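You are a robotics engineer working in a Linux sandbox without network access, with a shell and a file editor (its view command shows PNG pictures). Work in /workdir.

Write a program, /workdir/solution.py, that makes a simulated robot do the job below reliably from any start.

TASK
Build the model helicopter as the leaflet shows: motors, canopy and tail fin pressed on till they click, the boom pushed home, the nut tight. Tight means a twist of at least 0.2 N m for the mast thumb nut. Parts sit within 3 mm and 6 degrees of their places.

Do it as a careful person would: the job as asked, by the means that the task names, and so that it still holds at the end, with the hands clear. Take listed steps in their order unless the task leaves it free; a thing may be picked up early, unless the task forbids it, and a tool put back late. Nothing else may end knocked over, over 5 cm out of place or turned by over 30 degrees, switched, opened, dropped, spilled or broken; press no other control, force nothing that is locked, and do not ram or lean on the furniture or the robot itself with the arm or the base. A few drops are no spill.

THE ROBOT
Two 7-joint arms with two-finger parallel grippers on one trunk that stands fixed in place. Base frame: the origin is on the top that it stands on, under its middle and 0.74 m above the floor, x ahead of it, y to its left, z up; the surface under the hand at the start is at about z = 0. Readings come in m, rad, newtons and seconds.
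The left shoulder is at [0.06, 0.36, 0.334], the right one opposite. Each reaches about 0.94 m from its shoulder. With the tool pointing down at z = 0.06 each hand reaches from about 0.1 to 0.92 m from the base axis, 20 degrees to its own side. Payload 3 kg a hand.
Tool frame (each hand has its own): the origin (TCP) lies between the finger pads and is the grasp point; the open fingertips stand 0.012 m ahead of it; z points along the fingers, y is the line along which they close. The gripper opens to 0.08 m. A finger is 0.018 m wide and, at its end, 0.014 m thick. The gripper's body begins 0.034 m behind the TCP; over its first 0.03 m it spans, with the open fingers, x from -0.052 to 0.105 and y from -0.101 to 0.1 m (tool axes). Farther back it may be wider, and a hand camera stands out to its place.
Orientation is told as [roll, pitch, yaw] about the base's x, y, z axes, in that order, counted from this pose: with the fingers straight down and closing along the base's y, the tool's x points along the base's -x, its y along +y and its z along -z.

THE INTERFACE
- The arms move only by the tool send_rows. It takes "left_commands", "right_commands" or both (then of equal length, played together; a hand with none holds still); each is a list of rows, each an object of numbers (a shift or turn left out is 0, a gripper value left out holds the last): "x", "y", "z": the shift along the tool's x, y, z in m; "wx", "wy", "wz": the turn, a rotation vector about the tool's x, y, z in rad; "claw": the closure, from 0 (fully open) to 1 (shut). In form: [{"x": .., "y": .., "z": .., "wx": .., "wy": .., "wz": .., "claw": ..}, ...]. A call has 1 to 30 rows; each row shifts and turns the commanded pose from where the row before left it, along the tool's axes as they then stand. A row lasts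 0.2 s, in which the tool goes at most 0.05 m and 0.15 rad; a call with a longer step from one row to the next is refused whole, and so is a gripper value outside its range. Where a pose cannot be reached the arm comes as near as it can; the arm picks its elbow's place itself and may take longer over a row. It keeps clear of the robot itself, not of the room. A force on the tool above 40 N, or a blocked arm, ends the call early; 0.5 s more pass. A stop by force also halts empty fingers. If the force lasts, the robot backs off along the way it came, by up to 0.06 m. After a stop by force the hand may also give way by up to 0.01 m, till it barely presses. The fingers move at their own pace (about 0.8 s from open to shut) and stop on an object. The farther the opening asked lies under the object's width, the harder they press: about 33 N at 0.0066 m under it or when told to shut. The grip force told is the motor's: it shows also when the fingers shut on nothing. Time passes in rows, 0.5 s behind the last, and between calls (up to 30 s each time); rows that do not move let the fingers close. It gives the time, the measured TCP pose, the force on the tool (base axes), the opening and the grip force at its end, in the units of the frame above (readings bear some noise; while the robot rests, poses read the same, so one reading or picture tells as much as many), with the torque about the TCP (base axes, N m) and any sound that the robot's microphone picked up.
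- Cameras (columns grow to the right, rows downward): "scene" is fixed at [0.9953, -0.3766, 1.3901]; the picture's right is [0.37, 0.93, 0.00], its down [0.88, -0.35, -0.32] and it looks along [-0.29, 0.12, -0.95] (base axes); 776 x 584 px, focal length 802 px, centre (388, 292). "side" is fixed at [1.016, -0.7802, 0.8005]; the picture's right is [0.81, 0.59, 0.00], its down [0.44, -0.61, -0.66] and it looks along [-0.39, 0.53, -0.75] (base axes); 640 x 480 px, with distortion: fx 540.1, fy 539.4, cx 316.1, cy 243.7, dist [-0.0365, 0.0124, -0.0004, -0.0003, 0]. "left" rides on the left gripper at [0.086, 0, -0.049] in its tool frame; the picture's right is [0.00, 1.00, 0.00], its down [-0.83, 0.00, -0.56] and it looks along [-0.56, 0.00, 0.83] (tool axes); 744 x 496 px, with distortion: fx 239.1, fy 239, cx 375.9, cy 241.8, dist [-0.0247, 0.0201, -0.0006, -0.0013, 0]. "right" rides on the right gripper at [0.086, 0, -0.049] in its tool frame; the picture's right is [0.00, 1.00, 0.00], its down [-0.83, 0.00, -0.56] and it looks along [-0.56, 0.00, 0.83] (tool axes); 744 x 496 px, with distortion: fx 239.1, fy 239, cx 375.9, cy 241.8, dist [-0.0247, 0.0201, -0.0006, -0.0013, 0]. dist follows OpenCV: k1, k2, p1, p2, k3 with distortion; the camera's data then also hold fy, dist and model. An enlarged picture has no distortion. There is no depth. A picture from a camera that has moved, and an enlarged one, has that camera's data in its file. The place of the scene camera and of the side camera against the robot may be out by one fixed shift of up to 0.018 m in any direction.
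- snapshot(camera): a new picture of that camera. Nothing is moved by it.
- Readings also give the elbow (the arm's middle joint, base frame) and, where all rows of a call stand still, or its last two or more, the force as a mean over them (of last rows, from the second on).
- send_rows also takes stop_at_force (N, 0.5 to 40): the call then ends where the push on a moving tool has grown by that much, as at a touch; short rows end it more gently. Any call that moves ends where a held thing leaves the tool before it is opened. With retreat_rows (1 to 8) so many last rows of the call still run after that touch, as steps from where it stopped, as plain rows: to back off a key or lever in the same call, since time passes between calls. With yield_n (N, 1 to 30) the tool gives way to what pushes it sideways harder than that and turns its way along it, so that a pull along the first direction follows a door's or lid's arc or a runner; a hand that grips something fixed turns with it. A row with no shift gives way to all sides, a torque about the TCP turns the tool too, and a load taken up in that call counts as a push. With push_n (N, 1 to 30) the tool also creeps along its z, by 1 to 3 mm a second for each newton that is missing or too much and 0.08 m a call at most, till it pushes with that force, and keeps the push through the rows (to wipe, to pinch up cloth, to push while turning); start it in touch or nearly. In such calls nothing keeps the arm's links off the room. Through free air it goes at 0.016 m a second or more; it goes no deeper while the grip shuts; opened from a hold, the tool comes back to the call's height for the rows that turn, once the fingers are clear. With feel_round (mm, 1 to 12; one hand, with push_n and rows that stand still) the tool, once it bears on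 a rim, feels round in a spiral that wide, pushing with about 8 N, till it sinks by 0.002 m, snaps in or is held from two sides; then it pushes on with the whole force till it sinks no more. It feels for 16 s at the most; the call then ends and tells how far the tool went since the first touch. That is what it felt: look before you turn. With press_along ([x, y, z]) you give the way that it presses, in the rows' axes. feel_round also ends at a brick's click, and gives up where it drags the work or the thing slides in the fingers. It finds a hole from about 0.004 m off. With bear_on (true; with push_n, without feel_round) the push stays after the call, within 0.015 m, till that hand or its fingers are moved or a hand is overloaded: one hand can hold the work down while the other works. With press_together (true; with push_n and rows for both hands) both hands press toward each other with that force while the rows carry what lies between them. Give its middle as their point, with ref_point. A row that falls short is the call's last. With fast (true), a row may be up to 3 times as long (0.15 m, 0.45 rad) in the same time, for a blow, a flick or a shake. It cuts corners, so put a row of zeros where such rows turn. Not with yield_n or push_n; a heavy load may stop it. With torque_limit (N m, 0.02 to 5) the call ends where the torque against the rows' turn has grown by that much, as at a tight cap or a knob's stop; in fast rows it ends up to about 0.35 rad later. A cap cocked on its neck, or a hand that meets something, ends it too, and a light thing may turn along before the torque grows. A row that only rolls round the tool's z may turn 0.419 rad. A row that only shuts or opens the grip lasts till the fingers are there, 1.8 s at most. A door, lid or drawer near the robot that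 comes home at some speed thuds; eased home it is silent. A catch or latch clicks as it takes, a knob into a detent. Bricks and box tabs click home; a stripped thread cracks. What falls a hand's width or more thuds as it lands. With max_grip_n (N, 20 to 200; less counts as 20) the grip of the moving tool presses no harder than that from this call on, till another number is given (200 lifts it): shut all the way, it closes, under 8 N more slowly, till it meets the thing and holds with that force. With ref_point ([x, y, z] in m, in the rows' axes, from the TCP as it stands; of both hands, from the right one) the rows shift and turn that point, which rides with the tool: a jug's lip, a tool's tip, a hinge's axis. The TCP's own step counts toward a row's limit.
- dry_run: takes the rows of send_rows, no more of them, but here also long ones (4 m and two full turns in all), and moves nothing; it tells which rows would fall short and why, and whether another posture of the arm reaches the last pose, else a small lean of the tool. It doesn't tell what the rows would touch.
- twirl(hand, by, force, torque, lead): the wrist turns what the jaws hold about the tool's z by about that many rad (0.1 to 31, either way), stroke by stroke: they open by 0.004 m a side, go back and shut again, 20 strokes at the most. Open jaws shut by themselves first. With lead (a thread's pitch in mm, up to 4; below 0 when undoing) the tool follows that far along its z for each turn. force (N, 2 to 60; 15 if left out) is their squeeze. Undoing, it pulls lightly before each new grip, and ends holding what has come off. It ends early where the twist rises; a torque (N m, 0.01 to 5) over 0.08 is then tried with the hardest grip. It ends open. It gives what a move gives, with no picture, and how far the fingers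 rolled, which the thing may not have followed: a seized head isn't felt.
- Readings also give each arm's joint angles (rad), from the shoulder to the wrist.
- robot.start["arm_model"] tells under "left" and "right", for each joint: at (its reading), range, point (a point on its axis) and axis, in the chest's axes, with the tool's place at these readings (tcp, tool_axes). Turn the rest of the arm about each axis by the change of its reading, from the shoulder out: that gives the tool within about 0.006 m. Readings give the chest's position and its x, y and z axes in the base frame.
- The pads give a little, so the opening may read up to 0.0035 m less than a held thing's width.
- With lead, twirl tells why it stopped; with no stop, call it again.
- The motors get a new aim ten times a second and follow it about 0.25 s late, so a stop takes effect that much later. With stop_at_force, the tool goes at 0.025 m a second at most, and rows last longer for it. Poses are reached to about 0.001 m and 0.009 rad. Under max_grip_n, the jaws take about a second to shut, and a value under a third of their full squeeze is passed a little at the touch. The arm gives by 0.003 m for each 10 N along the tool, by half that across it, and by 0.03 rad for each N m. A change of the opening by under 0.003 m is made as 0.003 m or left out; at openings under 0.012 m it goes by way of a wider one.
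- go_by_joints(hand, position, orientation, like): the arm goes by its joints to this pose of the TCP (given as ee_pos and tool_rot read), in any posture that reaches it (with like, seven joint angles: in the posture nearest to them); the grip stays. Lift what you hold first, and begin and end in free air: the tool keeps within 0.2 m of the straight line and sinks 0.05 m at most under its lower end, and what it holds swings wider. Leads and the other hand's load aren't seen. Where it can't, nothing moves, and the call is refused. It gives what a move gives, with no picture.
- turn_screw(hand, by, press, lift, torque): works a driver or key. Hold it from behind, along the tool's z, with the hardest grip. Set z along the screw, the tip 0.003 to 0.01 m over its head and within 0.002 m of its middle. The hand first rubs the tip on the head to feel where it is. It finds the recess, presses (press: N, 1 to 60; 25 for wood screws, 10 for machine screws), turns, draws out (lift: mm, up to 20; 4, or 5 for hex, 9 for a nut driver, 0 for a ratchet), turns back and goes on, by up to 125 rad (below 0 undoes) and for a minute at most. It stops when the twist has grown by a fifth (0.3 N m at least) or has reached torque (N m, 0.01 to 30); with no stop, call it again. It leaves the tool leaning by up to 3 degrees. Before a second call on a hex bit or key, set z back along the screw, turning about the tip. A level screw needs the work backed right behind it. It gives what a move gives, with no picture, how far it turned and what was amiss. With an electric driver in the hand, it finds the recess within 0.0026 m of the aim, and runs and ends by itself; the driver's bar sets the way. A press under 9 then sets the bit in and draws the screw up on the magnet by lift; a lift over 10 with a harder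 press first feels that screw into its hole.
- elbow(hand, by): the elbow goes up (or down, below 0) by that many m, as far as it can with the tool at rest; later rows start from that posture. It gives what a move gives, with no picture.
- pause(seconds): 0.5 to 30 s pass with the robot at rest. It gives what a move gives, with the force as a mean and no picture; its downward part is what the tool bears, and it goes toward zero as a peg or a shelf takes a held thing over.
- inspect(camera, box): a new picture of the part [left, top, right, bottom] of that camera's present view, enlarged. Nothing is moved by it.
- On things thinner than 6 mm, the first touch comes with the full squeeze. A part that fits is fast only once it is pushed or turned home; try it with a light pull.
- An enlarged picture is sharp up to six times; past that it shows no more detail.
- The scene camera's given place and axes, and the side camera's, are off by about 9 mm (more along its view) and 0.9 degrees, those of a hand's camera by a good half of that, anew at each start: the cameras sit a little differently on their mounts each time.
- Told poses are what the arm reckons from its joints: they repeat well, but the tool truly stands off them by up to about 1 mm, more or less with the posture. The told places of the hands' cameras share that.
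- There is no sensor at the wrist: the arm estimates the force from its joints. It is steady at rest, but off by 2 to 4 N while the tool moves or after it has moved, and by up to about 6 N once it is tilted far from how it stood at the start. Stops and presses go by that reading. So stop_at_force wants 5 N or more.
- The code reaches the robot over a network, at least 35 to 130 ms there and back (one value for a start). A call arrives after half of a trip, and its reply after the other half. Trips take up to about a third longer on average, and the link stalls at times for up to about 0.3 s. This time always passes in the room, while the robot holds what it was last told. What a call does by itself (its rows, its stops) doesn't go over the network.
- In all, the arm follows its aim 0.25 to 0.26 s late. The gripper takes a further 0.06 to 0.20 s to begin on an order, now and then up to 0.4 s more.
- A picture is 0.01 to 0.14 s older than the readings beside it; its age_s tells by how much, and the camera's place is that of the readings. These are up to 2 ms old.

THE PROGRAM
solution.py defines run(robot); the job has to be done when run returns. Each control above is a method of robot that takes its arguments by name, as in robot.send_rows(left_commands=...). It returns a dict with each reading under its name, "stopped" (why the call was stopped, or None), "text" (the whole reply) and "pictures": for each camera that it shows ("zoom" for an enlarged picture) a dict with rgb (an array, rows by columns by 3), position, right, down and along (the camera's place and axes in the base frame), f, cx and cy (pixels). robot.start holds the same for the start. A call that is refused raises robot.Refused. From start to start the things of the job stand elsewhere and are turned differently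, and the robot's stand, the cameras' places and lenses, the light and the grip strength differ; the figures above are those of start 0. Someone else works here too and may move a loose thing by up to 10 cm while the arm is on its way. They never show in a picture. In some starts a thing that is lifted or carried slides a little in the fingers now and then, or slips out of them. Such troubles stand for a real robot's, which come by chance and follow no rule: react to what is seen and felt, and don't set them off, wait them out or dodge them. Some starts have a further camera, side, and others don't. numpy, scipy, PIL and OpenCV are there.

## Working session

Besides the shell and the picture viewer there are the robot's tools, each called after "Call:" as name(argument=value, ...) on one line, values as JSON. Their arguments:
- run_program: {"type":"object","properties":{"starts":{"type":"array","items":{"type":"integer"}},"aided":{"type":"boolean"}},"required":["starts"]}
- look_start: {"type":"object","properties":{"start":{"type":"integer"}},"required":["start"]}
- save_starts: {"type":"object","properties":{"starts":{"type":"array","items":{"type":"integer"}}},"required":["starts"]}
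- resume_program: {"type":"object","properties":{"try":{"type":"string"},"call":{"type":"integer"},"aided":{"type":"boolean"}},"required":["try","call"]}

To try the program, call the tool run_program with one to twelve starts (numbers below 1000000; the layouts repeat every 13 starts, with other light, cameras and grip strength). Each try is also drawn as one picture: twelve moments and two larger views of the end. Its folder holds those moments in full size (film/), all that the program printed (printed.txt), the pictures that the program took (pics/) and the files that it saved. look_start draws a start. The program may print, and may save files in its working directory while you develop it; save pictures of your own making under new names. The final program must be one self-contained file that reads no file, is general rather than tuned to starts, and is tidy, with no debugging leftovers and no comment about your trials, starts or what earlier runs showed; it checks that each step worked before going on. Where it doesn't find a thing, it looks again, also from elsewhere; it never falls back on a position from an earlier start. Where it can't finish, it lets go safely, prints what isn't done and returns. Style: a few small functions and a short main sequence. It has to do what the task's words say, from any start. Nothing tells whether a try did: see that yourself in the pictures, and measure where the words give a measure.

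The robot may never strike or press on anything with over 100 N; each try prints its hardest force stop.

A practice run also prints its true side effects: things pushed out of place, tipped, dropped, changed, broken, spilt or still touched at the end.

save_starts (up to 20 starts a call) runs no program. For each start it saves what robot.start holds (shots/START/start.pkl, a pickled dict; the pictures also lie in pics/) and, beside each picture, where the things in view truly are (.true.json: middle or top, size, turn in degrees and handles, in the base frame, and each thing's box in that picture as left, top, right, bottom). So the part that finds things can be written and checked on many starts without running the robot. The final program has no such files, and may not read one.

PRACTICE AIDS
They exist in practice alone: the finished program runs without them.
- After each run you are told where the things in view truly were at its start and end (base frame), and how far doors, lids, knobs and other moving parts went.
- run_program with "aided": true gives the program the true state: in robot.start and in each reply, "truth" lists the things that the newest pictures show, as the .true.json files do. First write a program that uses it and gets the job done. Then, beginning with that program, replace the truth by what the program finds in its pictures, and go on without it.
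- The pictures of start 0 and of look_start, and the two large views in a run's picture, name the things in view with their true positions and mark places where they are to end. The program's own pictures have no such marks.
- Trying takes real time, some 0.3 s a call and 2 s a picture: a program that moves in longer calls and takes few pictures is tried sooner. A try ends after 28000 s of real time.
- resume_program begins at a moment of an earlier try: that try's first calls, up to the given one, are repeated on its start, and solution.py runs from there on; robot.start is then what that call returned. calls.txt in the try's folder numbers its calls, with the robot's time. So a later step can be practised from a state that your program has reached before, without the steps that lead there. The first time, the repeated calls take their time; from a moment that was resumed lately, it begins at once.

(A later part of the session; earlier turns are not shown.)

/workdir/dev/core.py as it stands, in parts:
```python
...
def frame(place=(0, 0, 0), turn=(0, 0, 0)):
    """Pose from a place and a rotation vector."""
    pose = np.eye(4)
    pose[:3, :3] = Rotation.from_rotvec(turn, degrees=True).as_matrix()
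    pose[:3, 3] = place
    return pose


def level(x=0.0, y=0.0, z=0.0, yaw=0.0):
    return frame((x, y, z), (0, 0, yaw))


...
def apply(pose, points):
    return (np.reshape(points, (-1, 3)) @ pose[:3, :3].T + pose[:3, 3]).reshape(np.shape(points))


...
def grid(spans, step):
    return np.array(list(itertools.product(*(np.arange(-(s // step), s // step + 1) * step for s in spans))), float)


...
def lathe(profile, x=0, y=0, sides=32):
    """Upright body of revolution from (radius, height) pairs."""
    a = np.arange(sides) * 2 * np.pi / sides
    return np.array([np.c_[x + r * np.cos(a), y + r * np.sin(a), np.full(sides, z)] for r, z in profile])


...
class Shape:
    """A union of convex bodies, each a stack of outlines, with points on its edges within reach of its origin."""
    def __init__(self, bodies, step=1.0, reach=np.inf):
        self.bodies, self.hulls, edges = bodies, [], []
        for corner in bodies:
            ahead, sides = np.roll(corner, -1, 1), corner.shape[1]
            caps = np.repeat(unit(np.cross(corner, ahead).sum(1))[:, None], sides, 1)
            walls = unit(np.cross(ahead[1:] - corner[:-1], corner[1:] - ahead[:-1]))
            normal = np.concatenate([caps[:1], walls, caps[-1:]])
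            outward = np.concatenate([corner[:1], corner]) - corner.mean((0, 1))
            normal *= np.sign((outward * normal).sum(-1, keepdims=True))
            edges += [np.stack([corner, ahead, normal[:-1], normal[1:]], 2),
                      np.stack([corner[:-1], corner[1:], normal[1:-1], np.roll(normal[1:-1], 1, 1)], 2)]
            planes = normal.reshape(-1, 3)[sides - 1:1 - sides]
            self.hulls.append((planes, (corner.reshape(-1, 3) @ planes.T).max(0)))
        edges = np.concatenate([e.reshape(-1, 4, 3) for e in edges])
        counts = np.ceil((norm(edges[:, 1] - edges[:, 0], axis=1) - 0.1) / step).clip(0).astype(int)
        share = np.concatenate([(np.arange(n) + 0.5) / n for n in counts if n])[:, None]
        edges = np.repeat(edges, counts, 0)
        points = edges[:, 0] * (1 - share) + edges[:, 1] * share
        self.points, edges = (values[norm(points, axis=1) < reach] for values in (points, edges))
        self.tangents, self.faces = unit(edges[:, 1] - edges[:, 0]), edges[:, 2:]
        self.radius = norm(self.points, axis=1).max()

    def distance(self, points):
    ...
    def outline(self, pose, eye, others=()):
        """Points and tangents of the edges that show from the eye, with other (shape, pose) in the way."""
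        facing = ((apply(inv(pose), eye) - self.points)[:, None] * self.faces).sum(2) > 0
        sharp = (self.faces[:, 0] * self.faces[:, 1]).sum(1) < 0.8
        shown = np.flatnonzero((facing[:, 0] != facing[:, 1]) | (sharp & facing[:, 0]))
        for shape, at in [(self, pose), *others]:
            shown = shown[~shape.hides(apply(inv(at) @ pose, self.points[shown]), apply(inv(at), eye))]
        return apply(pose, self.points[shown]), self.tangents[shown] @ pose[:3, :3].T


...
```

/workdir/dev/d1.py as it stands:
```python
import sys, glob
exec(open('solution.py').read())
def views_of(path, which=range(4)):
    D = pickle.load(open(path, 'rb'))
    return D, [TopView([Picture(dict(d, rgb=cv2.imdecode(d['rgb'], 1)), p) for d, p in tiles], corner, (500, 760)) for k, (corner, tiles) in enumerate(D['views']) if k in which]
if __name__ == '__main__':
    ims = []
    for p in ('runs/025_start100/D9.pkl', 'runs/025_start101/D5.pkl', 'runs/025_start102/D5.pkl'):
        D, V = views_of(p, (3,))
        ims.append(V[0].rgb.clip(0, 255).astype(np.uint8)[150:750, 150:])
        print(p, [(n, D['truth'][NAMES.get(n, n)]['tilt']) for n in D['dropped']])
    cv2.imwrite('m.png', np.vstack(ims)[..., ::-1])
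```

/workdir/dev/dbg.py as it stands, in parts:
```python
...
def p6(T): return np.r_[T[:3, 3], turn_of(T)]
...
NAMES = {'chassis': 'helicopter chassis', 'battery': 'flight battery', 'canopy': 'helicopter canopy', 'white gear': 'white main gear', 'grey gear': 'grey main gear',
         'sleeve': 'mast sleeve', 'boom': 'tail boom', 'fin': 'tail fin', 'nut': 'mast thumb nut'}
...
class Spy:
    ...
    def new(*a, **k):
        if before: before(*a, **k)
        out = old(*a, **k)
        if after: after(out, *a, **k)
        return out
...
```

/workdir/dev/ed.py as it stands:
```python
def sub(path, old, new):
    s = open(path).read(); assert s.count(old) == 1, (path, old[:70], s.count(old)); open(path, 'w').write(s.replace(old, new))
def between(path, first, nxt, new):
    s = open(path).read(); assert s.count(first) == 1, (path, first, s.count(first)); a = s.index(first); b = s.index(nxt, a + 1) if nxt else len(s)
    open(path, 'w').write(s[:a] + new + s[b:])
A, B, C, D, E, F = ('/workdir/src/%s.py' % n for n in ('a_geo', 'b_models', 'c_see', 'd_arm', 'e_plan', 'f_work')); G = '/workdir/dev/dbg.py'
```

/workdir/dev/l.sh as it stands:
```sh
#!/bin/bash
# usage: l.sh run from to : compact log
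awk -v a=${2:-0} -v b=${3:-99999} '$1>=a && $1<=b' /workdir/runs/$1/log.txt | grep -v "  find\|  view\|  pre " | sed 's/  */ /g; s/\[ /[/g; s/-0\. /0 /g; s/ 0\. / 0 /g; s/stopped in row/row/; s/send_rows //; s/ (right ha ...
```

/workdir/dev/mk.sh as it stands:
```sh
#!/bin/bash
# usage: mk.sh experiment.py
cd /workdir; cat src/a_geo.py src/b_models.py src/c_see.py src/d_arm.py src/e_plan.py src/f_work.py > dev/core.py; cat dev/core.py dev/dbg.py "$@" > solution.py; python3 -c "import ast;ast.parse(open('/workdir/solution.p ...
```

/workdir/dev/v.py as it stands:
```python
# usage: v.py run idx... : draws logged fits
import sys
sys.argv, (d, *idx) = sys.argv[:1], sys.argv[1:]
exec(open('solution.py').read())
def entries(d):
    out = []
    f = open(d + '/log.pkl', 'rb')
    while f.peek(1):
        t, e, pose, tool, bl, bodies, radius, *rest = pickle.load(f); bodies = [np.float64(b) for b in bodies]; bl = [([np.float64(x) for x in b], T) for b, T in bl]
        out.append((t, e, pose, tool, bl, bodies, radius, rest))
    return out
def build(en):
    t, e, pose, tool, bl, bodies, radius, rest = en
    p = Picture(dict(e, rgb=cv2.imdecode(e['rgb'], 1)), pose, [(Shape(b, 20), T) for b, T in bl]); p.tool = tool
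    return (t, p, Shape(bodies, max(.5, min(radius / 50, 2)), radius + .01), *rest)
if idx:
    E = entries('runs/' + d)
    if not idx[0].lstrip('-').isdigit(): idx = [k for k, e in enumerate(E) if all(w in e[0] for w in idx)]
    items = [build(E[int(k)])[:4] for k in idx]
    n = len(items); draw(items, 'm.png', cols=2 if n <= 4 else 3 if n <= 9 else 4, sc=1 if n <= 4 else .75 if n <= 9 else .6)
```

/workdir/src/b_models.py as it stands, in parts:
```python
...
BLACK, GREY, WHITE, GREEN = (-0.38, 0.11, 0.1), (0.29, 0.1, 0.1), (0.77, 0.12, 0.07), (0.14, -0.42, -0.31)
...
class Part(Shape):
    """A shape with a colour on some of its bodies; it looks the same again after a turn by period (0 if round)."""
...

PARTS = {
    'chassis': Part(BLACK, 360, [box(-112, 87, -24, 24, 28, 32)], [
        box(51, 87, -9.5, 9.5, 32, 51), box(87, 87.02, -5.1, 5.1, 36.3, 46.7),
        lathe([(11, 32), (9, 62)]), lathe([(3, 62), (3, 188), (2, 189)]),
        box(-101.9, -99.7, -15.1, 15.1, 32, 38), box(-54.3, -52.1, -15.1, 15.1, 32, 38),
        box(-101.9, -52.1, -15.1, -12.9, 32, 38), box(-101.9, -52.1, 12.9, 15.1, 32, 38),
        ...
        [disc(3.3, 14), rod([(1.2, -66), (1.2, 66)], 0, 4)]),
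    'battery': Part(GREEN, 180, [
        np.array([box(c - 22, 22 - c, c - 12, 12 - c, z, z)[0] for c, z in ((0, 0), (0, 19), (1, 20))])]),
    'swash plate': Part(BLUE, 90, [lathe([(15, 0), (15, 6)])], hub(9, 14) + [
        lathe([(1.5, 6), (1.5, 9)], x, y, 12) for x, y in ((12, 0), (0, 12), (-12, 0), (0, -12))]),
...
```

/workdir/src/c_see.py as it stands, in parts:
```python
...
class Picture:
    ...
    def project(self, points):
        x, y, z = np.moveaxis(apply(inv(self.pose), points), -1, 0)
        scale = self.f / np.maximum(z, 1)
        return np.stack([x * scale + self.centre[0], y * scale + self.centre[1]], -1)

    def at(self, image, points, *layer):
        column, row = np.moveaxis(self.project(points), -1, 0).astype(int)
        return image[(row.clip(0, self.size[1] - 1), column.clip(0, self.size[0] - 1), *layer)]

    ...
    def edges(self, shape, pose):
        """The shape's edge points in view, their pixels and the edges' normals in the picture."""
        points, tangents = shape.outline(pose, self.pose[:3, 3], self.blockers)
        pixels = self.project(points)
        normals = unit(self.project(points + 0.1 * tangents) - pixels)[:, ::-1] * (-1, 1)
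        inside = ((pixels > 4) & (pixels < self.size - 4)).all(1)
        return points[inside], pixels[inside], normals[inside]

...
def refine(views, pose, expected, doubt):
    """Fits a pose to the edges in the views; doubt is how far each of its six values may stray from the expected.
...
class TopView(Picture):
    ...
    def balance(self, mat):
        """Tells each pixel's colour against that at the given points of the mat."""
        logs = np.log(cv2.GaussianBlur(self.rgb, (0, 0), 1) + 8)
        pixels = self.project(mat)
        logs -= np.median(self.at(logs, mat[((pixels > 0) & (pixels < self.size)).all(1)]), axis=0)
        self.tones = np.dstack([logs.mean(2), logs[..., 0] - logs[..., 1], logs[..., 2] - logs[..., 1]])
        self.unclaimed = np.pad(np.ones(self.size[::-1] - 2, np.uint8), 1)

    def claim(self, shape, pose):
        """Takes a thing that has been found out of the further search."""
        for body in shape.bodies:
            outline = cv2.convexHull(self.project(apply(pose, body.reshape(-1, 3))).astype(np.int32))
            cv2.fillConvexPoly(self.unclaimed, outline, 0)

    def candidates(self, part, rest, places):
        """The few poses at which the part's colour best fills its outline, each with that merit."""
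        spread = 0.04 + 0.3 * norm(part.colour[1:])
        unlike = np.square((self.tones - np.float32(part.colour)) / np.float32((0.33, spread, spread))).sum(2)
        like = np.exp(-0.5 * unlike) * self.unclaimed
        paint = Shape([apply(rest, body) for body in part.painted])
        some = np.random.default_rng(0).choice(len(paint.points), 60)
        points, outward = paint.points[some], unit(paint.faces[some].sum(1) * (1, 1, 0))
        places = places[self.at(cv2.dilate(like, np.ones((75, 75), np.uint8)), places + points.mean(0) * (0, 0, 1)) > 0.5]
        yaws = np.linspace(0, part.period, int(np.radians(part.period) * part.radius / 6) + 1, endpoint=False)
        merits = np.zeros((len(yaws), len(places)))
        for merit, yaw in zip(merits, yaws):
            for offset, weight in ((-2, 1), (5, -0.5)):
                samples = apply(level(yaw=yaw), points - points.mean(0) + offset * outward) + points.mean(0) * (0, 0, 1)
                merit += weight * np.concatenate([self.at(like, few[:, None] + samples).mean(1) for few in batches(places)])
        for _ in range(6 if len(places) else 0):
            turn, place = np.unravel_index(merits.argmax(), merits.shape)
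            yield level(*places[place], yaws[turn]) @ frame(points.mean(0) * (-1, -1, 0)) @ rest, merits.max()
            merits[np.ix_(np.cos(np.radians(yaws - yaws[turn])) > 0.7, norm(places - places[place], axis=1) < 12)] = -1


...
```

View /workdir/m.png

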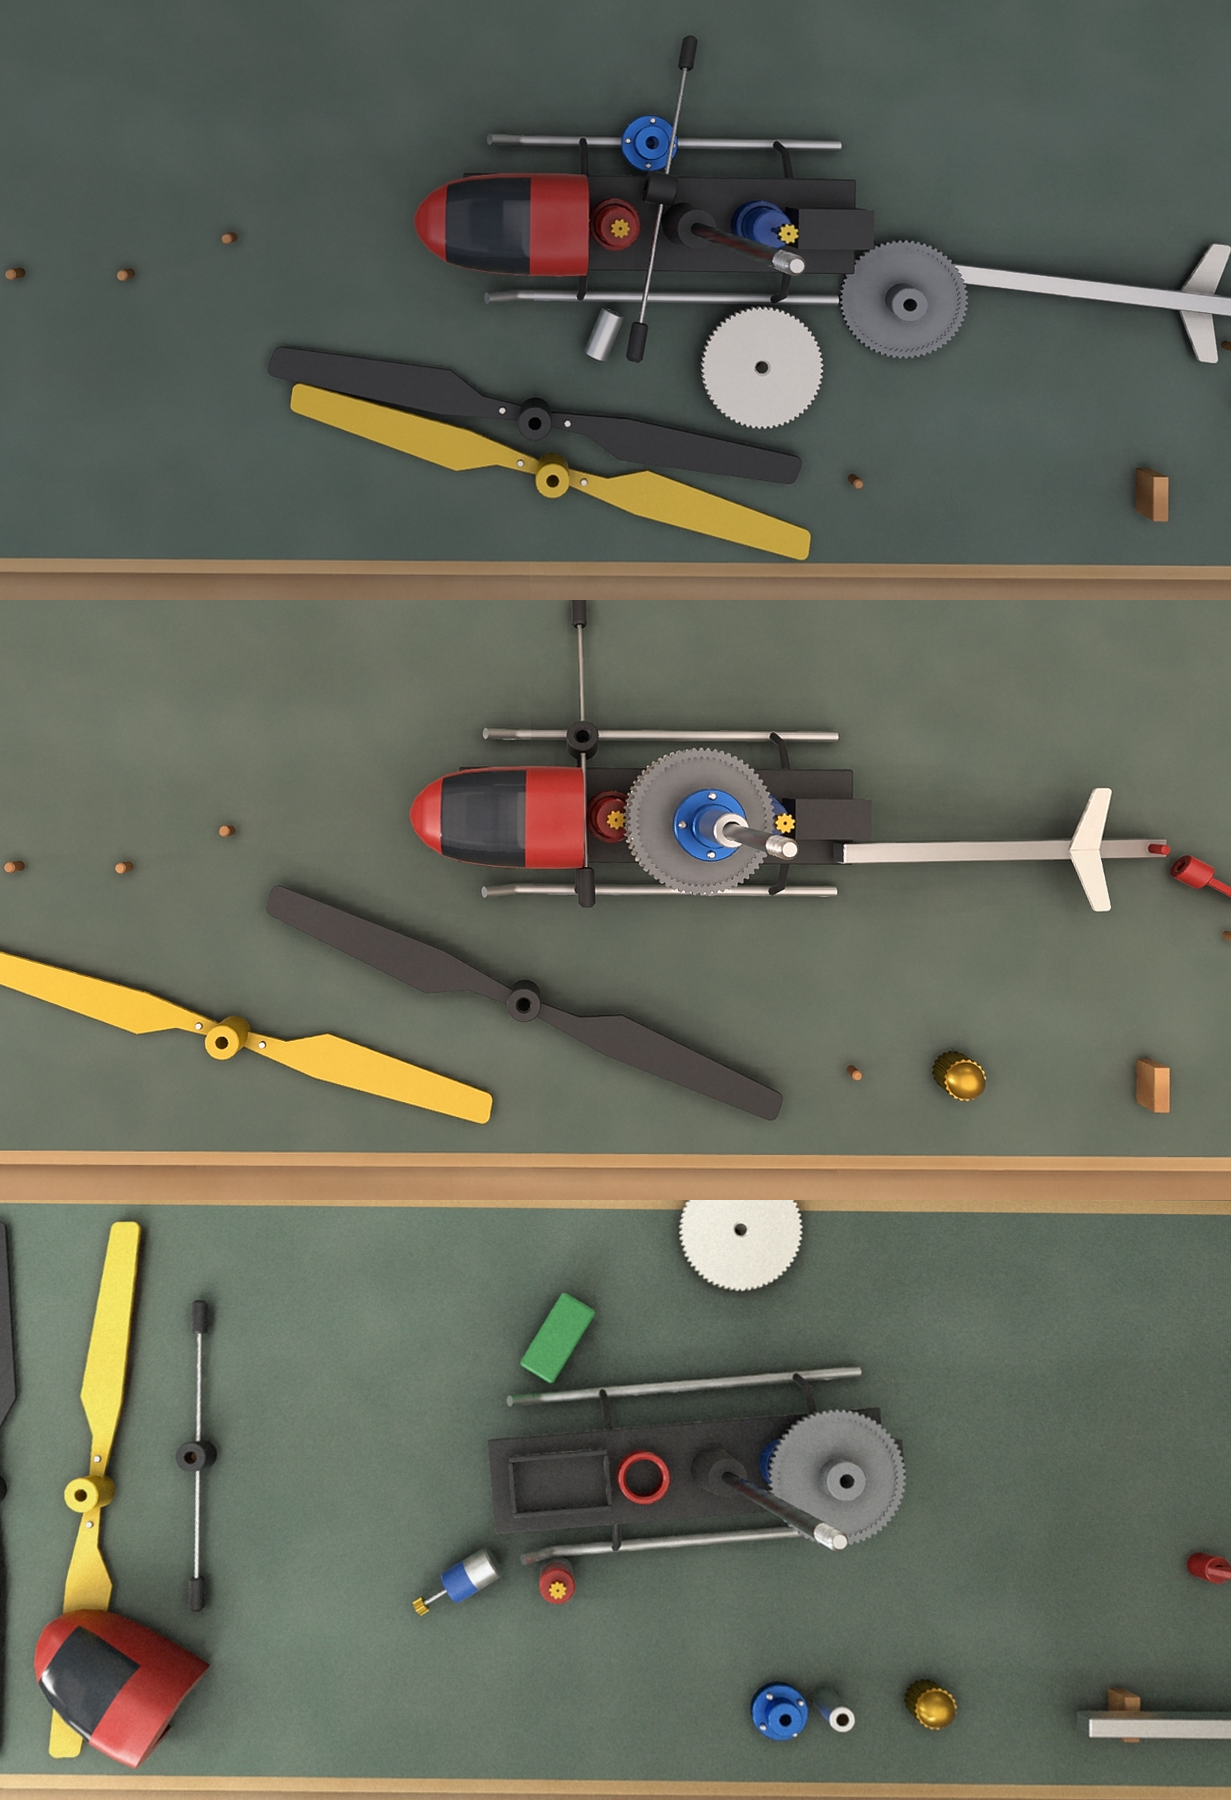

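```bash
cd /workdir && grep -h "fit.*battery" runs/025_start0/log.txt | cut -c1-100 && python3 - <<'E'
import sys
sys.argv=['x','025_start0']
exec(open('dev/v.py').read())
E=entries('runs/025_start0')
ims=[cv2.imdecode(e[1]['rgb'],1) for e in E if 'battery' in e[0] and ('glance' in e[0] or 'check:fit' in e[0] or 'approach' in e[0])][:4]
cv2.imwrite('m.png',np.hstack([cv2.resize(i,None,fx=.5,fy=.5,interpolation=cv2.INTER_AREA) for i in ims])[...,::-1])
E
```

```text
 115  170s   fit 17 part:glance battery sh 0.61 d [-0.18 -0.39 -0.07  0.   -0.    0.44] at [ 422.78 
 119  173s   fit 18 part:approach battery sh 0.64 d [ 0.02 -0.29 -0.32  0.   -0.   -0.07] at [ 422.8
 126  183s   fit 19 load:put_down battery sh 0.68 d [-0.83 -0.01 -1.54 -0.01  0.5  -0.27] at [ 534.1
 134  193s   fit 20 part:approach battery sh 0.47 d [-1.35 -0.61  0.13 -0.    0.    0.59] at [ 531.8
 145  204s   fit 21 model:insert battery sh 0.78 d [ 0.15 -0.05  0.07 -0.    0.    0.12] at [ 503.45
 146  204s   fit 22 model:insert battery sh 0.68 d [-0.2   0.12  0.    0.   -0.   -0.  ] at [ 503.25
 148  206s   fit 23 load:insert battery sh 0.54 d [ 0.91  0.01  1.4  -0.   -1.1   0.44] at [ 502.69 
 159  228s   fit 24 model:check battery sh 0.75 d [-2.68  2.74 -0.37 -0.   -0.   -0.24] at [ 500.57 
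 160  228s   fit 25 check:fit battery sh 0.82 d [ 0.48 -0.04  1.8   0.07  0.3   1.09] at [ 500.61 -3
```

View /workdir/m.png

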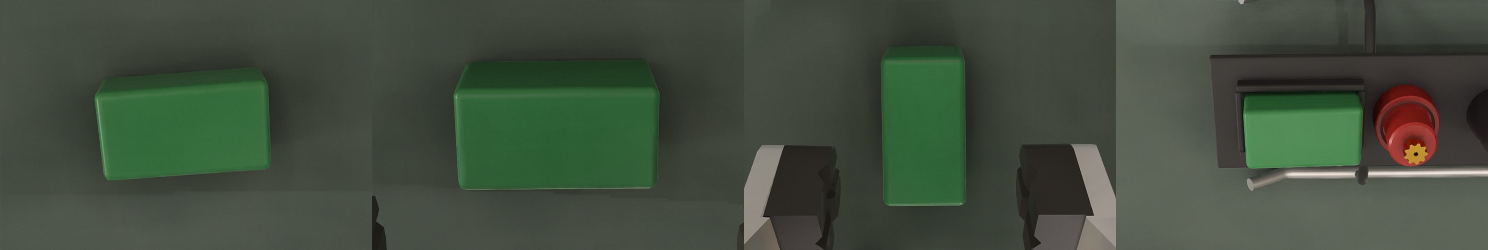

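```bash
cd /workdir && for r in runs/02[245]_start?; do echo $r $(awk '/===== battery/{f=1} /===== canopy/{f=0} f' $r/log.txt | grep "GAP\|TRUTH\|feel\|check:fit" | sed 's/.*s  *\(fit\|GAP\|TRUTH\|send\)/\1/; s/lateral.*//; s/) (.*//; s/ at .*//; s/_rows.*F/ feel/; s/open.*//; s/.*check:fit battery//' | sed 's/  */ /g' | tr '\n' '|'); done | cut -c1-260; dev/l.sh 025_start0 148 160 150
```

```text
runs/022_start0 send feel [-0.4, 2.3, 2.4] |GAP 1.1 | sh 0.78 d [ 0.77 -0.13 -0.03 0.14 0.37 0.26]|TRUTH ([0.5, -0.341, 0.051], -90.0, 1, [0.041, 0.062]|
runs/022_start1 GAP 0.7 | sh 0.62 d [-0.2 -0. 0.38 -0. -0.06 -0.85]|TRUTH ([0.518, -0.328, 0.053], -88.0, 1, [0.042, 0.063]|
runs/022_start3 GAP 0.7 | sh 0.65 d [-0.62 0.01 1.53 -0.04 -0.27 0.72]|TRUTH ([0.56, -0.276, 0.053], -90.0, 2, [0.042, 0.064]|
runs/022_start8 send feel [-2.1, 0.0, 2.1] |GAP -2.2 | sh 0.69 d [ 0.33 -0.09 0.41 0.09 0.17 0.29]|TRUTH ([0.575, -0.099, 0.052], 90.0, 1, [0.042, 0.062]|
runs/024_start0 send feel [-0.5, 2.2, 1.0] |GAP -1.8 | sh 0.75 d [-0.6 0.05 1.35 0.02 -0.43 -0.5 ]|TRUTH ([0.503, -0.338, 0.052], 90.0, 2, [0.041, 0.063]|
runs/024_start1 send feel [-0.7, -2.6, 3.3] |GAP -1.5 | sh 0.60 d [ 0.55 -0.12 1.54 0.1 0.27 1.69]|TRUTH ([0.513, -0.325, 0.052], 91.0, 3, [0.041, 0.063]|
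runs/024_start2 send feel [-2.0, -0.5, 1.4] |GAP -0.8 | sh 0.71 d [-0.09 0.02 1.08 0.08 0.01 0.88]|TRUTH ([0.563, -0.28, 0.053], 91.0, 3, [0.042, 0.063]|
runs/024_start3
runs/024_start4 send feel [0.3, -1.1, 0.3] |GAP -1.6 | sh 0.59 d [ 0.34 -0.09 0.51 0.04 0.19 0.79]|TRUTH ([0.559, -0.281, 0.052], 91.0, 1, [0.041, 0.062]|
runs/024_start8 send feel [-0.8, 0.1, 2.2] |GAP -1.8 | sh 0.65 d [ 0.51 -0.05 0.88 0.02 0.24 0.26]|TRUTH ([0.574, -0.101, 0.052], 90.0, 0, [0.042, 0.063]|
runs/025_start0 send feel [-1.2, 1.2, 1.5] |GAP 1.5 | sh 0.82 d [ 0.48 -0.04 1.8 0.07 0.3 1.09]|TRUTH ([0.5, -0.337, 0.053], 91.0, 2, [0.042, 0.064]|
runs/025_start4 send feel [-1.0, -1.1, 0.1] |GAP -0.7 | sh 0.59 d [ 0.72 0.15 0.09 -0.29 0.37 1.52]|TRUTH ([0.557, -0.28, 0.052], 91.0, 3, [0.041, 0.064]|
runs/025_start8 send feel [-1.5, -0.2, 1.1] |GAP -2.4 | sh 0.57 d [ 0.42 0.11 -1.58 -0.06 0.22 -0.19]|TRUTH ([0.574, -0.099, 0.051], 90.0, 0, [0.041, 0.061]|
 148 206s fit 23 load:insert battery sh 0.54 d [0.91 0.01 1.4 0 -1.1 0.44] at [502.69 -337.79 82.4 ]
 154 212s right {'stop_at_force': 9} [503.9 -340.4 68.5] F [0.7, 1.7, -0.1] open 0.0232 ['row 7: force']
 155 222s right {'push_n': 11, 'feel_round': 2.5} [500.2 -337. 63.2] F [-1.2, 1.2, 1.5] open 0.0232 ['the right tool went since the first touch: [-0.0
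 155 222s relax right [500.2 -337. 63.2] F [-0.7 -0.1 1.8] aim [0. 0 0.]
 155 222s relaxed right [500.2 -337. 63.2] F [-0.7 -0.1 1.8] aim [0. 0 0.]
 155 222s GAP 1.5 lateral [-3.55 3.47 1.54] F [-1.2, 1.2, 1.5]
 159 228s fit 24 model:check battery sh 0.75 d [-2.68 2.74 -0.37 0 0 -0.24] at [500.57 -336.67 49.45]
 160 228s fit 25 check:fit battery sh 0.82 d [0.48 -0.04 1.8 0.07 0.3 1.09] at [500.61 -336.2 43.25]
 160 228s TRUTH ([0.5, -0.337, 0.053], 91.0, 2, [0.042, 0.064]) ([0.499, -0.271, 0.104], 90.0, 0, [0.009, 0.198])
 160 228s ===== canopy
```

```bash
cd /workdir && cat > dev/t5.py <<'E'
import sys, glob
sys.argv=['x','025_start0']
exec(open('dev/v.py').read())
say = lambda *a: None
def batt(a, b, h, r):
    t = np.radians([0, 30, 60, 90]); 
    ring = lambda k: [(sx * (a - r + k * np.cos(u)), sy * (b - r + k * np.sin(u))) for (sx, sy), us in zip(((1, 1), (-1, 1), (-1, -1), (1, -1)), (t, t[::-1], t, t[::-1])) for u in us]
    prof = [(r * np.sin(u), r - r * np.cos(u)) for u in np.radians([10, 30, 60, 90])] + [(r * np.cos(u), h - r + r * np.sin(u)) for u in np.radians([0, 30, 60, 80])]
    return [np.array([np.c_[ring(k), [z] * 16] for k, z in prof])]
data = []
for d in glob.glob('runs/02[45]_start?'):
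    for e in entries(d):
        if 'battery' in e[0] and ('load:put' in e[0] or 'part:' in e[0] or 'load:ins' in e[0]):
            t, p, s, pose, exp, spans, doubt = build(e)
            old = PARTS['battery'].bodies[0].reshape(-1, 3); new = e[5][0].reshape(-1, 3)
            R, _ = Rotation.align_vectors(new - new.mean(0), old - old.mean(0)); M = frame(new.mean(0) - R.apply(old.mean(0)), R.as_rotvec(degrees=True))
            data.append((t, p, M, pose, exp, doubt))
print(len(data))
for prm in [None, (22, 12, 20, 1.5), (22, 12, 20, 2), (22, 12, 20, 2.5), (22, 12, 20, 3), (22.5, 12, 20, 2), (21.5, 12, 20, 2)]:
    bodies = batt(*prm) if prm else PARTS['battery'].bodies; R = {}
    for t, p, M, pose, exp, doubt in data:
        s = Shape([apply(M, b) for b in bodies], .7)
        q, sh = refine([(p, s)], pose, exp, doubt)
        R.setdefault(t.split()[1][:8], []).append(np.r_[sh, p6(inv(exp) @ q)[[0, 2, 4]]])
    print(prm, *[f'{k} {np.median(v, 0)}' for k, v in R.items()])
E
python3 dev/t5.py
```

```text
42
None part:gla [ 0.54  1.1  -0.06 -0.  ] part:app [ 0.53 -0.45 -0.08 -0.  ] load:put [ 0.71 -1.28 -2.29  0.92] load:ins [ 0.7  -0.97 -1.55 -0.96]
(22, 12, 20, 1.5) part:gla [ 0.93  0.83 -0.18 -0.  ] part:app [ 0.87 -0.5  -0.08 -0.  ] load:put [ 0.91 -0.11 -1.28  1.33] load:ins [ 0.91 -0.51 -0.89 -1.16]
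(22, 12, 20, 2) part:gla [0.98 0.69 0.44 0.  ] part:app [ 0.93 -0.49  0.35  0.  ] load:put [ 0.96  0.53 -0.37  0.58] load:ins [ 0.88 -0.09 -0.23 -0.75]
(22, 12, 20, 2.5) part:gla [0.7  0.55 0.13 0.  ] part:app [ 0.77 -0.8   0.3  -0.  ] load:put [ 0.91  0.98  0.56 -0.13] load:ins [ 0.87  0.36  0.44 -0.41]
(22, 12, 20, 3) part:gla [0.73 0.43 0.36 0.  ] part:app [ 0.68 -0.88  0.28 -0.  ] load:put [ 0.82  1.8   1.72 -0.25] load:ins [ 0.83  0.68  1.08 -0.47]
(22.5, 12, 20, 2) part:gla [0.72 0.75 0.26 0.  ] part:app [ 0.66 -0.43  0.04  0.  ] load:put [ 0.83 -0.05 -0.63 -0.38] load:ins [ 0.72 -0.93 -1.77 -1.53]
(21.5, 12, 20, 2) part:gla [0.8  0.68 0.41 0.  ] part:app [ 0.75 -0.5   0.29  0.  ] load:put [ 0.69  0.22 -0.52  0.09] load:ins [0.9  1.01 1.23 0.02]
```

```bash
cd /workdir && grep -h "load:.*\(gear\|sleeve\|motor\|swash\|boom\|fin\)" runs/025_start[048]/log.txt | sed 's/.*fit \([0-9]*\) load:insert/\1/; s/ at .*//; s/  */ /g' | tr '\n' ';'; grep -h "GAP" runs/025_start[048]/log.txt | awk '{printf "%s ", $4}'; python3 dev/v.py 025_start8 load gear; cp m.png m0.png;  python3 dev/v.py 025_start4 load gear; python3 -c "
import cv2,numpy as np
a=[cv2.imread(f)[:496] for f in ('m0.png','m.png')]
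cv2.imwrite('m.png',cv2.resize(np.hstack(a),None,fx=.55,fy=.55,interpolation=cv2.INTER_AREA))"
```

```text
6 red motor sh 0.38 d [ 0.29 -0.02 0.33 -0.04 0.99 -0.31];13 blue motor sh 0.35 d [-0.2 -0.01 0.02 -0.01 0.02 -0.12];36 white gear sh 0.43 d [-0.04 -0.01 -0.13 -0.01 -0.03 0.09];42 grey gear sh 0.35 d [-0.8 -0. -0.19 -0. 0.44 -0.03];49 swash plate sh 0.40 d [-0.5 -0.01 -0.15 -0.02 -0.03 -0.31];50 swash plate sh 0.27 d [-0.08 -0.01 -0.86 -0. -0.64 2.73];51 swash plate sh 0.21 d [ 0.08 0. -0.4 -0.01 0.34 3.34]; 288 416s fit 52 load:put_down swash plate sh 0.26 d [0.11 0. 0.11 0. 1.87 1.17];57 swash plate sh 0.44 d [-0.06 -0.01 -1.13 -0.01 -0.49 0.15];64 boom sh 0.79 d [ 0.65 -0. 0.71 -0.02 -0.1 0.17];65 boom sh 0.56 d [ 0.42 -0.01 -0.29 -0.01 0.12 -0.37];74 fin sh 0.65 d [ 0.09 -0.01 0.49 -0.01 0.91 -1.12];6 red motor sh 0.75 d [ 0.21 0.01 -0.82 -0.03 0.64 -0.22];13 blue motor sh 0.76 d [-0.15 0.02 0.18 0.08 0.67 -0.16];38 white gear sh 0.82 d [-0.31 0.04 -0.39 0.05 0.65 0.04];44 grey gear sh 0.43 d [-0.49 0.01 -0.82 0.01 -0.37 -0.08];51 swash plate sh 0.65 d [-0.27 0. -1.08 0.01 -0.28 0.93];58 boom sh 0.84 d [ 0.12 -0. 0.78 -0.02 -0.09 0.03];67 fin sh 0.78 d [ 0.09 -0. 0.28 0. -0.35 -1.13];80 sleeve sh 0.95 d [0.74 0.03 0.59 0. 0.15 0.21];6 red motor sh 0.46 d [-0.91 0.02 -0.36 0.03 0.48 -0.12];13 blue motor sh 0.78 d [-0.12 0.02 -0.94 0.02 0.75 -0.13];36 white gear sh 0.27 d [-0.15 -0.01 -1.05 -0.01 -0.41 0.02];42 grey gear sh 0.31 d [-0.25 -0. -0.27 -0.01 0.3 -0.02];0.8 0.9 1.5 3.5 2.1 0.0 85.8 84.7 -0.7 -10.7 1.2 0.9 0.1 0.7 0.6 -0.7 1.5 -0.8 -0.3 -0.8 0.2 0.9 -0.3 0.9 41.9 42.4 42.2 41.5 41.3 -0.4 0.5 5.5 0.2 0.0 -2.4 1.7 0.3 -0.5 
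```

View /workdir/m.png

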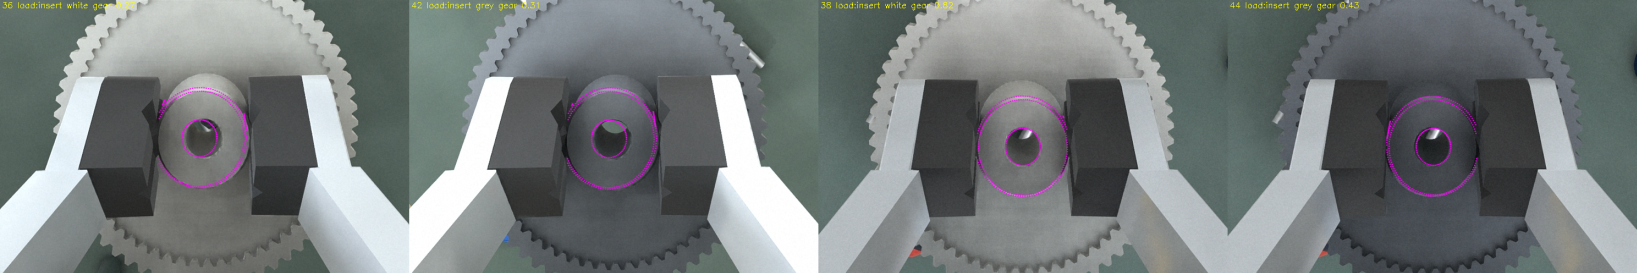

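```bash
cd /workdir && dev/l.sh 025_start0 262 284 150 | tail -12;  dev/l.sh 025_start0 345 400 170 | grep -v "relax\|bear"; python3 dev/v.py 025_start0 48 49 50 63 64 65
```

```text
 263 380s fit 47 model:insert swash plate sh 0.76 d [-0.03 -0.46 -0.04 0 0 0.15] at [504.83 -257.62 49.96]
 264 380s fit 48 model:insert swash plate sh 0.78 d [0.09 0.47 0 0. 0 0 ] at [504.92 -257.14 198.78]
 266 382s fit 49 load:insert swash plate sh 0.40 d [-0.5 -0.01 -0.15 -0.02 -0.03 -0.31] at [504.86 -257.63 226.15]
 273 390s right {'stop_at_force': 9} [504.9 -256.4 201.3] F [-1.9, 1.2, 0.6] open 0.0286 ['row 4: force']
 273 390s GAP 85.8 lateral [-0.5 0.13 85.83] F [-1.9, 1.2, 0.6]
 275 392s fit 50 load:insert swash plate sh 0.27 d [-0.08 -0.01 -0.86 0 -0.64 2.73] at [504.85 -256.46 226.04]
 282 400s right {'stop_at_force': 9} [504. -256. 201.1] F [-1.8, 1.8, 0.4] open 0.0286 ['row 4: force']
 282 400s GAP 84.7 lateral [-0.32 0.01 84.72] F [-1.8, 1.8, 0.4]
 284 401s fit 51 load:insert swash plate sh 0.21 d [0.08 0 -0.4 -0.01 0.34 3.34] at [504.06 -256.03 226.9 ]
 284 401s TROUBLE the swash plate is not where it was
 345 495s held boom 9.5 of 9.8 33.3
 348 498s grip canopy right head 88 lean 42
 351 504s fit 61 model:approach boom sh 0.66 d [-0.38 -0.14 -0.32 0 0. -0.31] at [502.82 -331.24 63.64]
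 359 513s held canopy 47.3 of 48.7 32.6
 365 517s fit 62 model:insert boom sh 0.78 d [-0.36 0.74 -0.01 0 0 0.43] at [507.44 -168.73 49.99]
 366 517s fit 63 model:insert boom sh 0.81 d [0 -0.01 0 0. 0 0 ] at [508.02 -168.9 46.27]
 368 519s fit 64 load:insert boom sh 0.79 d [0.65 0 0.71 -0.02 -0.1 0.17] at [510.92 -55.45 50.41]
 371 523s left {'stop_at_force': 9} [510.7 -73.2 49.3] F [0.3, -0.1, 0.0] open 0.0095 ['row 9: force']
 372 529s left {'push_n': 24, 'feel_round': 2.5} [512. -111.9 50. ] F [-0.9, 2.3, -0.1] open 0.0095 ['the left tool went since the first touch: [0.0015, -0.0193, 0.0001]'
 372 529s GAP -10.7 lateral [2.07 -10.75 0.54] F [-0.9, 2.3, -0.1]
 374 531s fit 65 load:insert boom sh 0.56 d [0.42 -0.01 -0.29 -0.01 0.12 -0.37] at [513.62 -56.38 49.61]
 381 539s GAP 1.2 lateral [0.37 1.24 0.88] F [-1.0, 4.5, 0.5]
 390 546s grip boom left head 88 lean 1
 393 549s fit 66 model:approach boom sh 0.55 d [1.18 4.87 -0.17 0 0 0.63] at [513.67 9.28 54.54]
```

View /workdir/m.png

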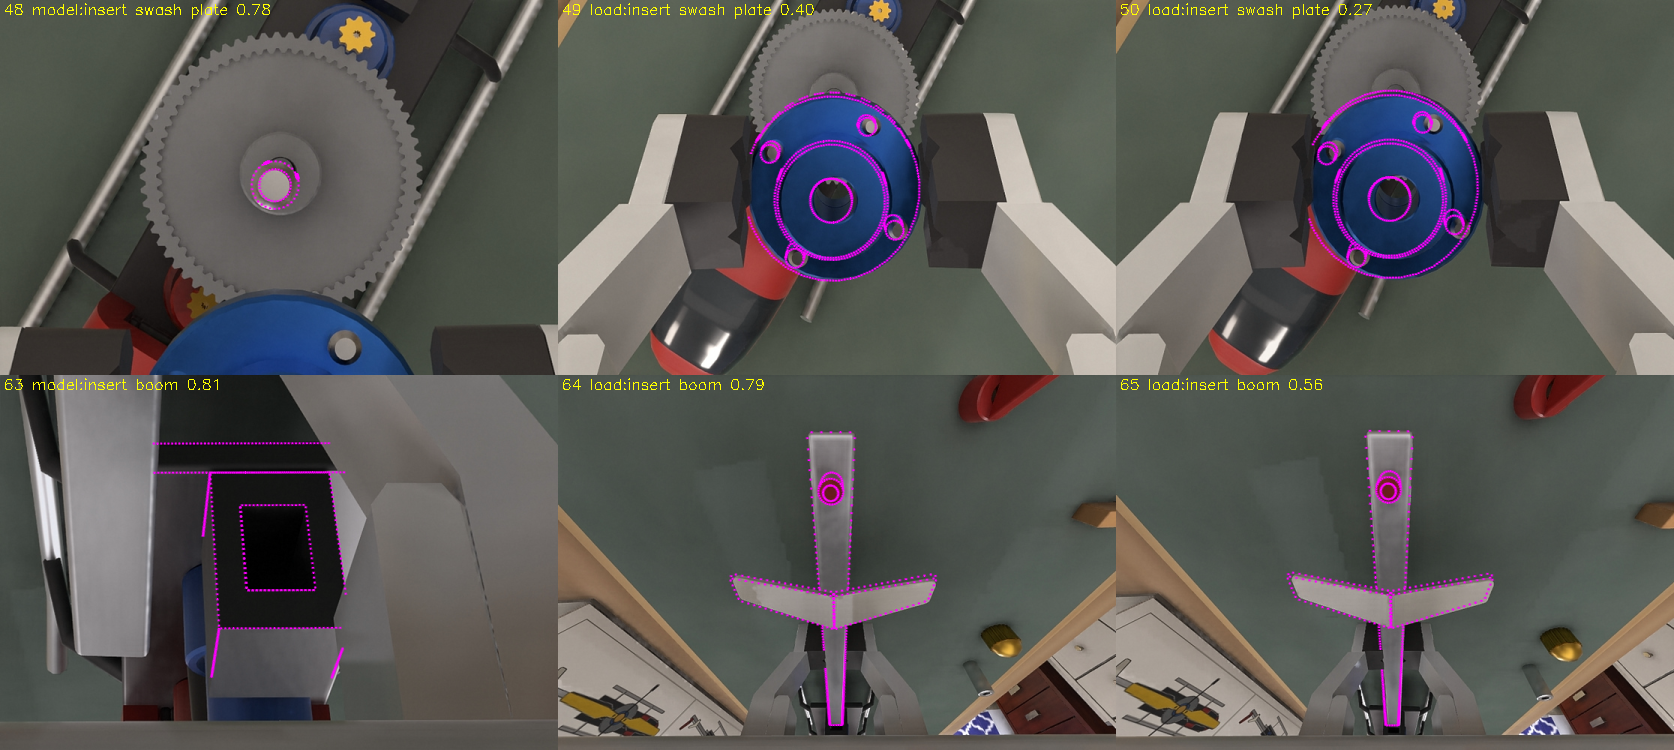

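```bash
cd /workdir && cat > /tmp/e.py <<'E'
exec(open('/workdir/dev/ed.py').read())
between(B, "    'battery': Part(GREEN", "    'swash plate'", "    'battery': battery(),\n")
sub(B, "PARTS = {\n", '''def battery():
    a = np.radians(np.arange(15, 180, 30))
    ball = apply(level(yaw=15), lathe(2.1 * np.c_[np.sin(a), -np.cos(a)], sides=12))
    return Part(GREEN, 180, [ball + np.sign(ball) * (20, 10, 8) + (0, 0, 10)])


PARTS = {
''')
sub(A, "        self.radius = norm(self.points, axis=1).max()\n", """        self.sharp = (self.faces[:, 0] * self.faces[:, 1]).sum(1) < 0.8
        self.corners = np.concatenate([body.reshape(-1, 3) for body in bodies])
        self.radius = norm(self.points, axis=1).max()

    def lowest(self, pose):
        return apply(pose, self.corners)[:, 2].min()
""")
sub(A, """        sharp = (self.faces[:, 0] * self.faces[:, 1]).sum(1) < 0.8
        shown = np.flatnonzero((facing[:, 0] != facing[:, 1]) | (sharp & facing[:, 0]))""",
"""        shown = np.flatnonzero((facing[:, 0] != facing[:, 1]) | (self.sharp & facing[:, 0]))""")
sub(C, """        spread = 0.04 + 0.3 * norm(part.colour[1:])
        unlike = np.square((self.tones - np.float32(part.colour)) / np.float32((0.33, spread, spread))).sum(2)
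        like = np.exp(-0.5 * unlike) * self.unclaimed
        paint =""", """        like = self.likeness(part) * self.unclaimed
        paint =""")
sub(C, "    def candidates(self", '''    def likeness(self, part):
        """How much each pixel has the part's colour, from 0 to 1."""
        spread = 0.04 + 0.3 * norm(part.colour[1:])
        return np.exp(-0.5 * np.square((self.tones - np.float32(part.colour)) / np.float32((0.33, spread, spread))).sum(2))

    def candidates(self''')
open(C, 'a').write('''

def merits_of(views, likes, part, poses, slack):
    """For each of many poses, how well the views that cover it show the part's colour and its edges."""
    some = np.random.default_rng(0).choice(len(part.points), 400)
    paint = np.concatenate([0.7 * body.reshape(-1, 3) + 0.3 * body.mean((0, 1)) for body in part.painted])
    paint = np.random.default_rng(0).choice(paint, 40)
    turns, places = poses[:, :3, :3].transpose(0, 2, 1), poses[:, None, :3, 3]
    points, paint, tangents = part.points[some] @ turns + places, paint @ turns + places, part.tangents[some] @ turns
    total, covering = 0, 0
    for view, like in zip(views, likes):
        sight = (turns @ (view.pose[:3, 3] - places).transpose(0, 2, 1))[..., 0]
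        front, back = (sight @ part.faces[some, side].T > 0 for side in (0, 1))
        which, edge = np.nonzero((front != back) | (part.sharp[some] & front))
        shown = points[which, edge]
        along = view.project(shown + tangents[which, edge]) - view.project(shown)
        sector = np.round(np.arctan2(along[:, 1], along[:, 0]) / np.pi * 8 + 4).astype(int) % 8
        nearness = np.exp(-0.5 * (view.at(view.edge_distances, shown, sector) / (slack / 0.55)) ** 2)
        agreed = np.bincount(which, nearness, len(poses)) / (np.bincount(which, None, len(poses)) + 3)
        inside = (np.abs(view.project(paint.mean(1)) / view.size - 0.5) < 0.48).all(1)
        total, covering = total + inside * agreed * view.at(like, paint).mean(1) ** 0.5, covering + inside
    return total / np.maximum(covering, 2)


def find_fallen(views, part, guesses):
    """The likeliest pose, in any attitude, and its merit: random poses are shaken less and less, and the best kept."""
    random, middle = np.random.default_rng(), part.painted[0].mean((0, 1))
    likes = [view.likeness(part) * (0.4 + 0.6 * view.unclaimed.astype(np.float32)) for view in views]
    places = random.uniform((330, -700, 0), (800, 480, 110), (400000, 3))
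    weights = np.sort([view.at(cv2.blur(like, (9, 9)), places) for view, like in zip(views, likes)], 0)[-2] ** 3 + 1e-9
    poses = np.tile(np.eye(4), (4000, 1, 1))
    poses[:, :3, :3] = Rotation.from_euler('zxz', random.uniform(0, 360, (4000, 3)) * (1, 0, 1) + np.outer(
        random.choice((0, 0, 20, 70, 90, 90, 180), 4000), (0, 1, 0)), degrees=True).as_matrix()
    poses[:, :3, 3] = random.choice(places, 4000, p=weights / weights.sum()) - poses[:, :3, :3] @ middle
    poses[:len(guesses)] = np.reshape(guesses, (-1, 4, 4))
    centre = part.points.mean(0)
    arms = np.array([norm(np.cross(part.points - centre, axis), axis=1).max() for axis in np.eye(3)])
    for slack, count in ((5, 4000), (3.5, 1200), (2.5, 400), (1.5, 150), (1, 50)):
        poses = poses[:count]
        merits = merits_of(views, likes, part, poses, slack)
        for _ in range(min(150, 30000 // count)):
            sizes = slack * np.exp(random.normal(0, 0.8, (count, 1)))
            steps = np.tile(np.eye(4), (count, 1, 1))
            steps[:, :3, :3] = Rotation.from_rotvec(random.normal(0, sizes / arms)).as_matrix()
            steps[:, :3, 3] = centre - steps[:, :3, :3] @ centre
            tried = poses @ steps
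            tried[:, :3, 3] += random.normal(0, sizes * (0.6, 0.6, 1.5))
            tried[:, 2, 3] -= ((tried[:, 2, :3] @ part.corners.T).min(1) + tried[:, 2, 3]).clip(max=0)
            gained = merits_of(views, likes, part, tried, slack)
            poses[gained > merits], merits = tried[gained > merits], np.maximum(merits, gained)
        poses = poses[np.argsort(-merits)]
    return poses[0], merits.max()
''')
E
python3 /tmp/e.py; dev/mk.sh; cat > dev/d2.py <<'E'
import sys
argv = sys.argv[1:]
exec(open('dev/d1.py').read().split("if __name__")[0])
say = lambda *a: None
SETS = {'100/D2': ['white gear', 'grey gear', 'swash plate'], '100/D5': ['boom', 'black rotor'], '100/D8': ['sleeve', 'yellow rotor', 'balance bar', 'fin'],
        '101/D2': ['boom', 'fin', 'black rotor'], '101/D5': ['sleeve', 'yellow rotor', 'balance bar', 'nut'], '102/D2': ['red motor', 'blue motor', 'battery'], '102/D5': ['canopy', 'white gear', 'grey gear']}
items = []
for key in argv or SETS:
    D, V = views_of(f'runs/025_start{key}.pkl'); st = D['state']
    known = {**st['loose'], **{n: st['loose']['chassis'] @ s for n, s in st['fitted'].items()}}
    for v in V: v.balance(apply(st['board'], grid((150, 400, 0), 10)))
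    for name in SETS[key]:
        for v in V:
            v.unclaimed = np.pad(np.ones(v.size[::-1] - 2, np.uint8), 1)
            for n, T in known.items():
                if n != name: v.claim(PARTS[n], T)
        t = time.time(); part = PARTS[name]
        pose, merit = find_fallen(V, part, [])
        tr = D['truth'][NAMES.get(name, name)]; c = apply(pose, (part.corners.min(0) + part.corners.max(0)) / 2)
        print(key, name.ljust(13), '%.0fs merit %.2f' % (time.time() - t, merit), 'err', (c - 1000 * np.array(tr['centre'])).round(), 'tilt %.0f true' % np.degrees(np.arccos(pose[2, 2].clip(-1, 1))), tr['tilt'], 'z', tr['centre'][2], flush=True)
E
(python3 dev/d2.py 100/D2 100/D5 100/D8 > /tmp/a.txt 2>&1 &) ; python3 dev/d2.py 101/D2 101/D5 102/D2 102/D5 2>&1 | tail -20; sleep 5; cat /tmp/a.txt
```

```text
101/D2 boom          76s merit 0.69 err [-1.  1.  3.] tilt 12 true 10 z 0.035
101/D2 fin           53s merit 0.62 err [0. 2. 7.] tilt 70 true 73 z 0.016
101/D2 black rotor   42s merit 0.73 err [-0. -0. -2.] tilt 177 true 180 z 0.017
101/D5 sleeve        20s merit 0.67 err [  3. 251. -48.] tilt 84 true 0 z 0.126
101/D5 yellow rotor  67s merit 0.70 err [ 0.  0. -1.] tilt 3 true 0 z 0.017
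101/D5 balance bar   13s merit 0.45 err [139. -29. -21.] tilt 97 true 159 z 0.04
101/D5 nut           17s merit 0.58 err [1. 1. 1.] tilt 5 true 0 z 0.019
102/D2 red motor     19s merit 0.67 err [-0.  0.  2.] tilt 2 true 0 z 0.026
102/D2 blue motor    15s merit 0.68 err [-1.  0.  0.] tilt 91 true 90 z 0.018
102/D2 battery       16s merit 0.85 err [-1.  1.  2.] tilt 89 true 90 z 0.021
102/D5 canopy        8s merit 0.46 err [-5.  2.  4.] tilt 10 true 3 z 0.033
102/D5 white gear    10s merit 0.83 err [ -71. -213.   42.] tilt 68 true 180 z 0.016
102/D5 grey gear     10s merit 0.64 err [-1.  1. -0.] tilt 7 true 0 z 0.067
100/D2 white gear    52s merit 0.60 err [-245. -169.   13.] tilt 68 true 155 z 0.019
100/D2 grey gear     67s merit 0.48 err [-0. -1. -1.] tilt 179 true 180 z 0.016
100/D2 swash plate   23s merit 0.67 err [-1. -1. -0.] tilt 5 true 0 z 0.022
100/D5 boom          41s merit 0.52 err [-207. -252.   34.] tilt 113 true 177 z 0.014
100/D5 black rotor   70s merit 0.73 err [-1. -1.  3.] tilt 2 true 0 z 0.017
100/D8 sleeve        15s merit 0.62 err [  2. 325.   7.] tilt 102 true 90 z 0.016
100/D8 yellow rotor  31s merit 0.69 err [-3. -2.  5.] tilt 3 true 5 z 0.018
100/D8 balance bar   15s merit 0.47 err [127.  -6. -21.] tilt 75 true 90 z 0.049
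100/D8 fin           26s merit 0.72 err [-1.  0.  1.] tilt 92 true 90 z 0.014
```

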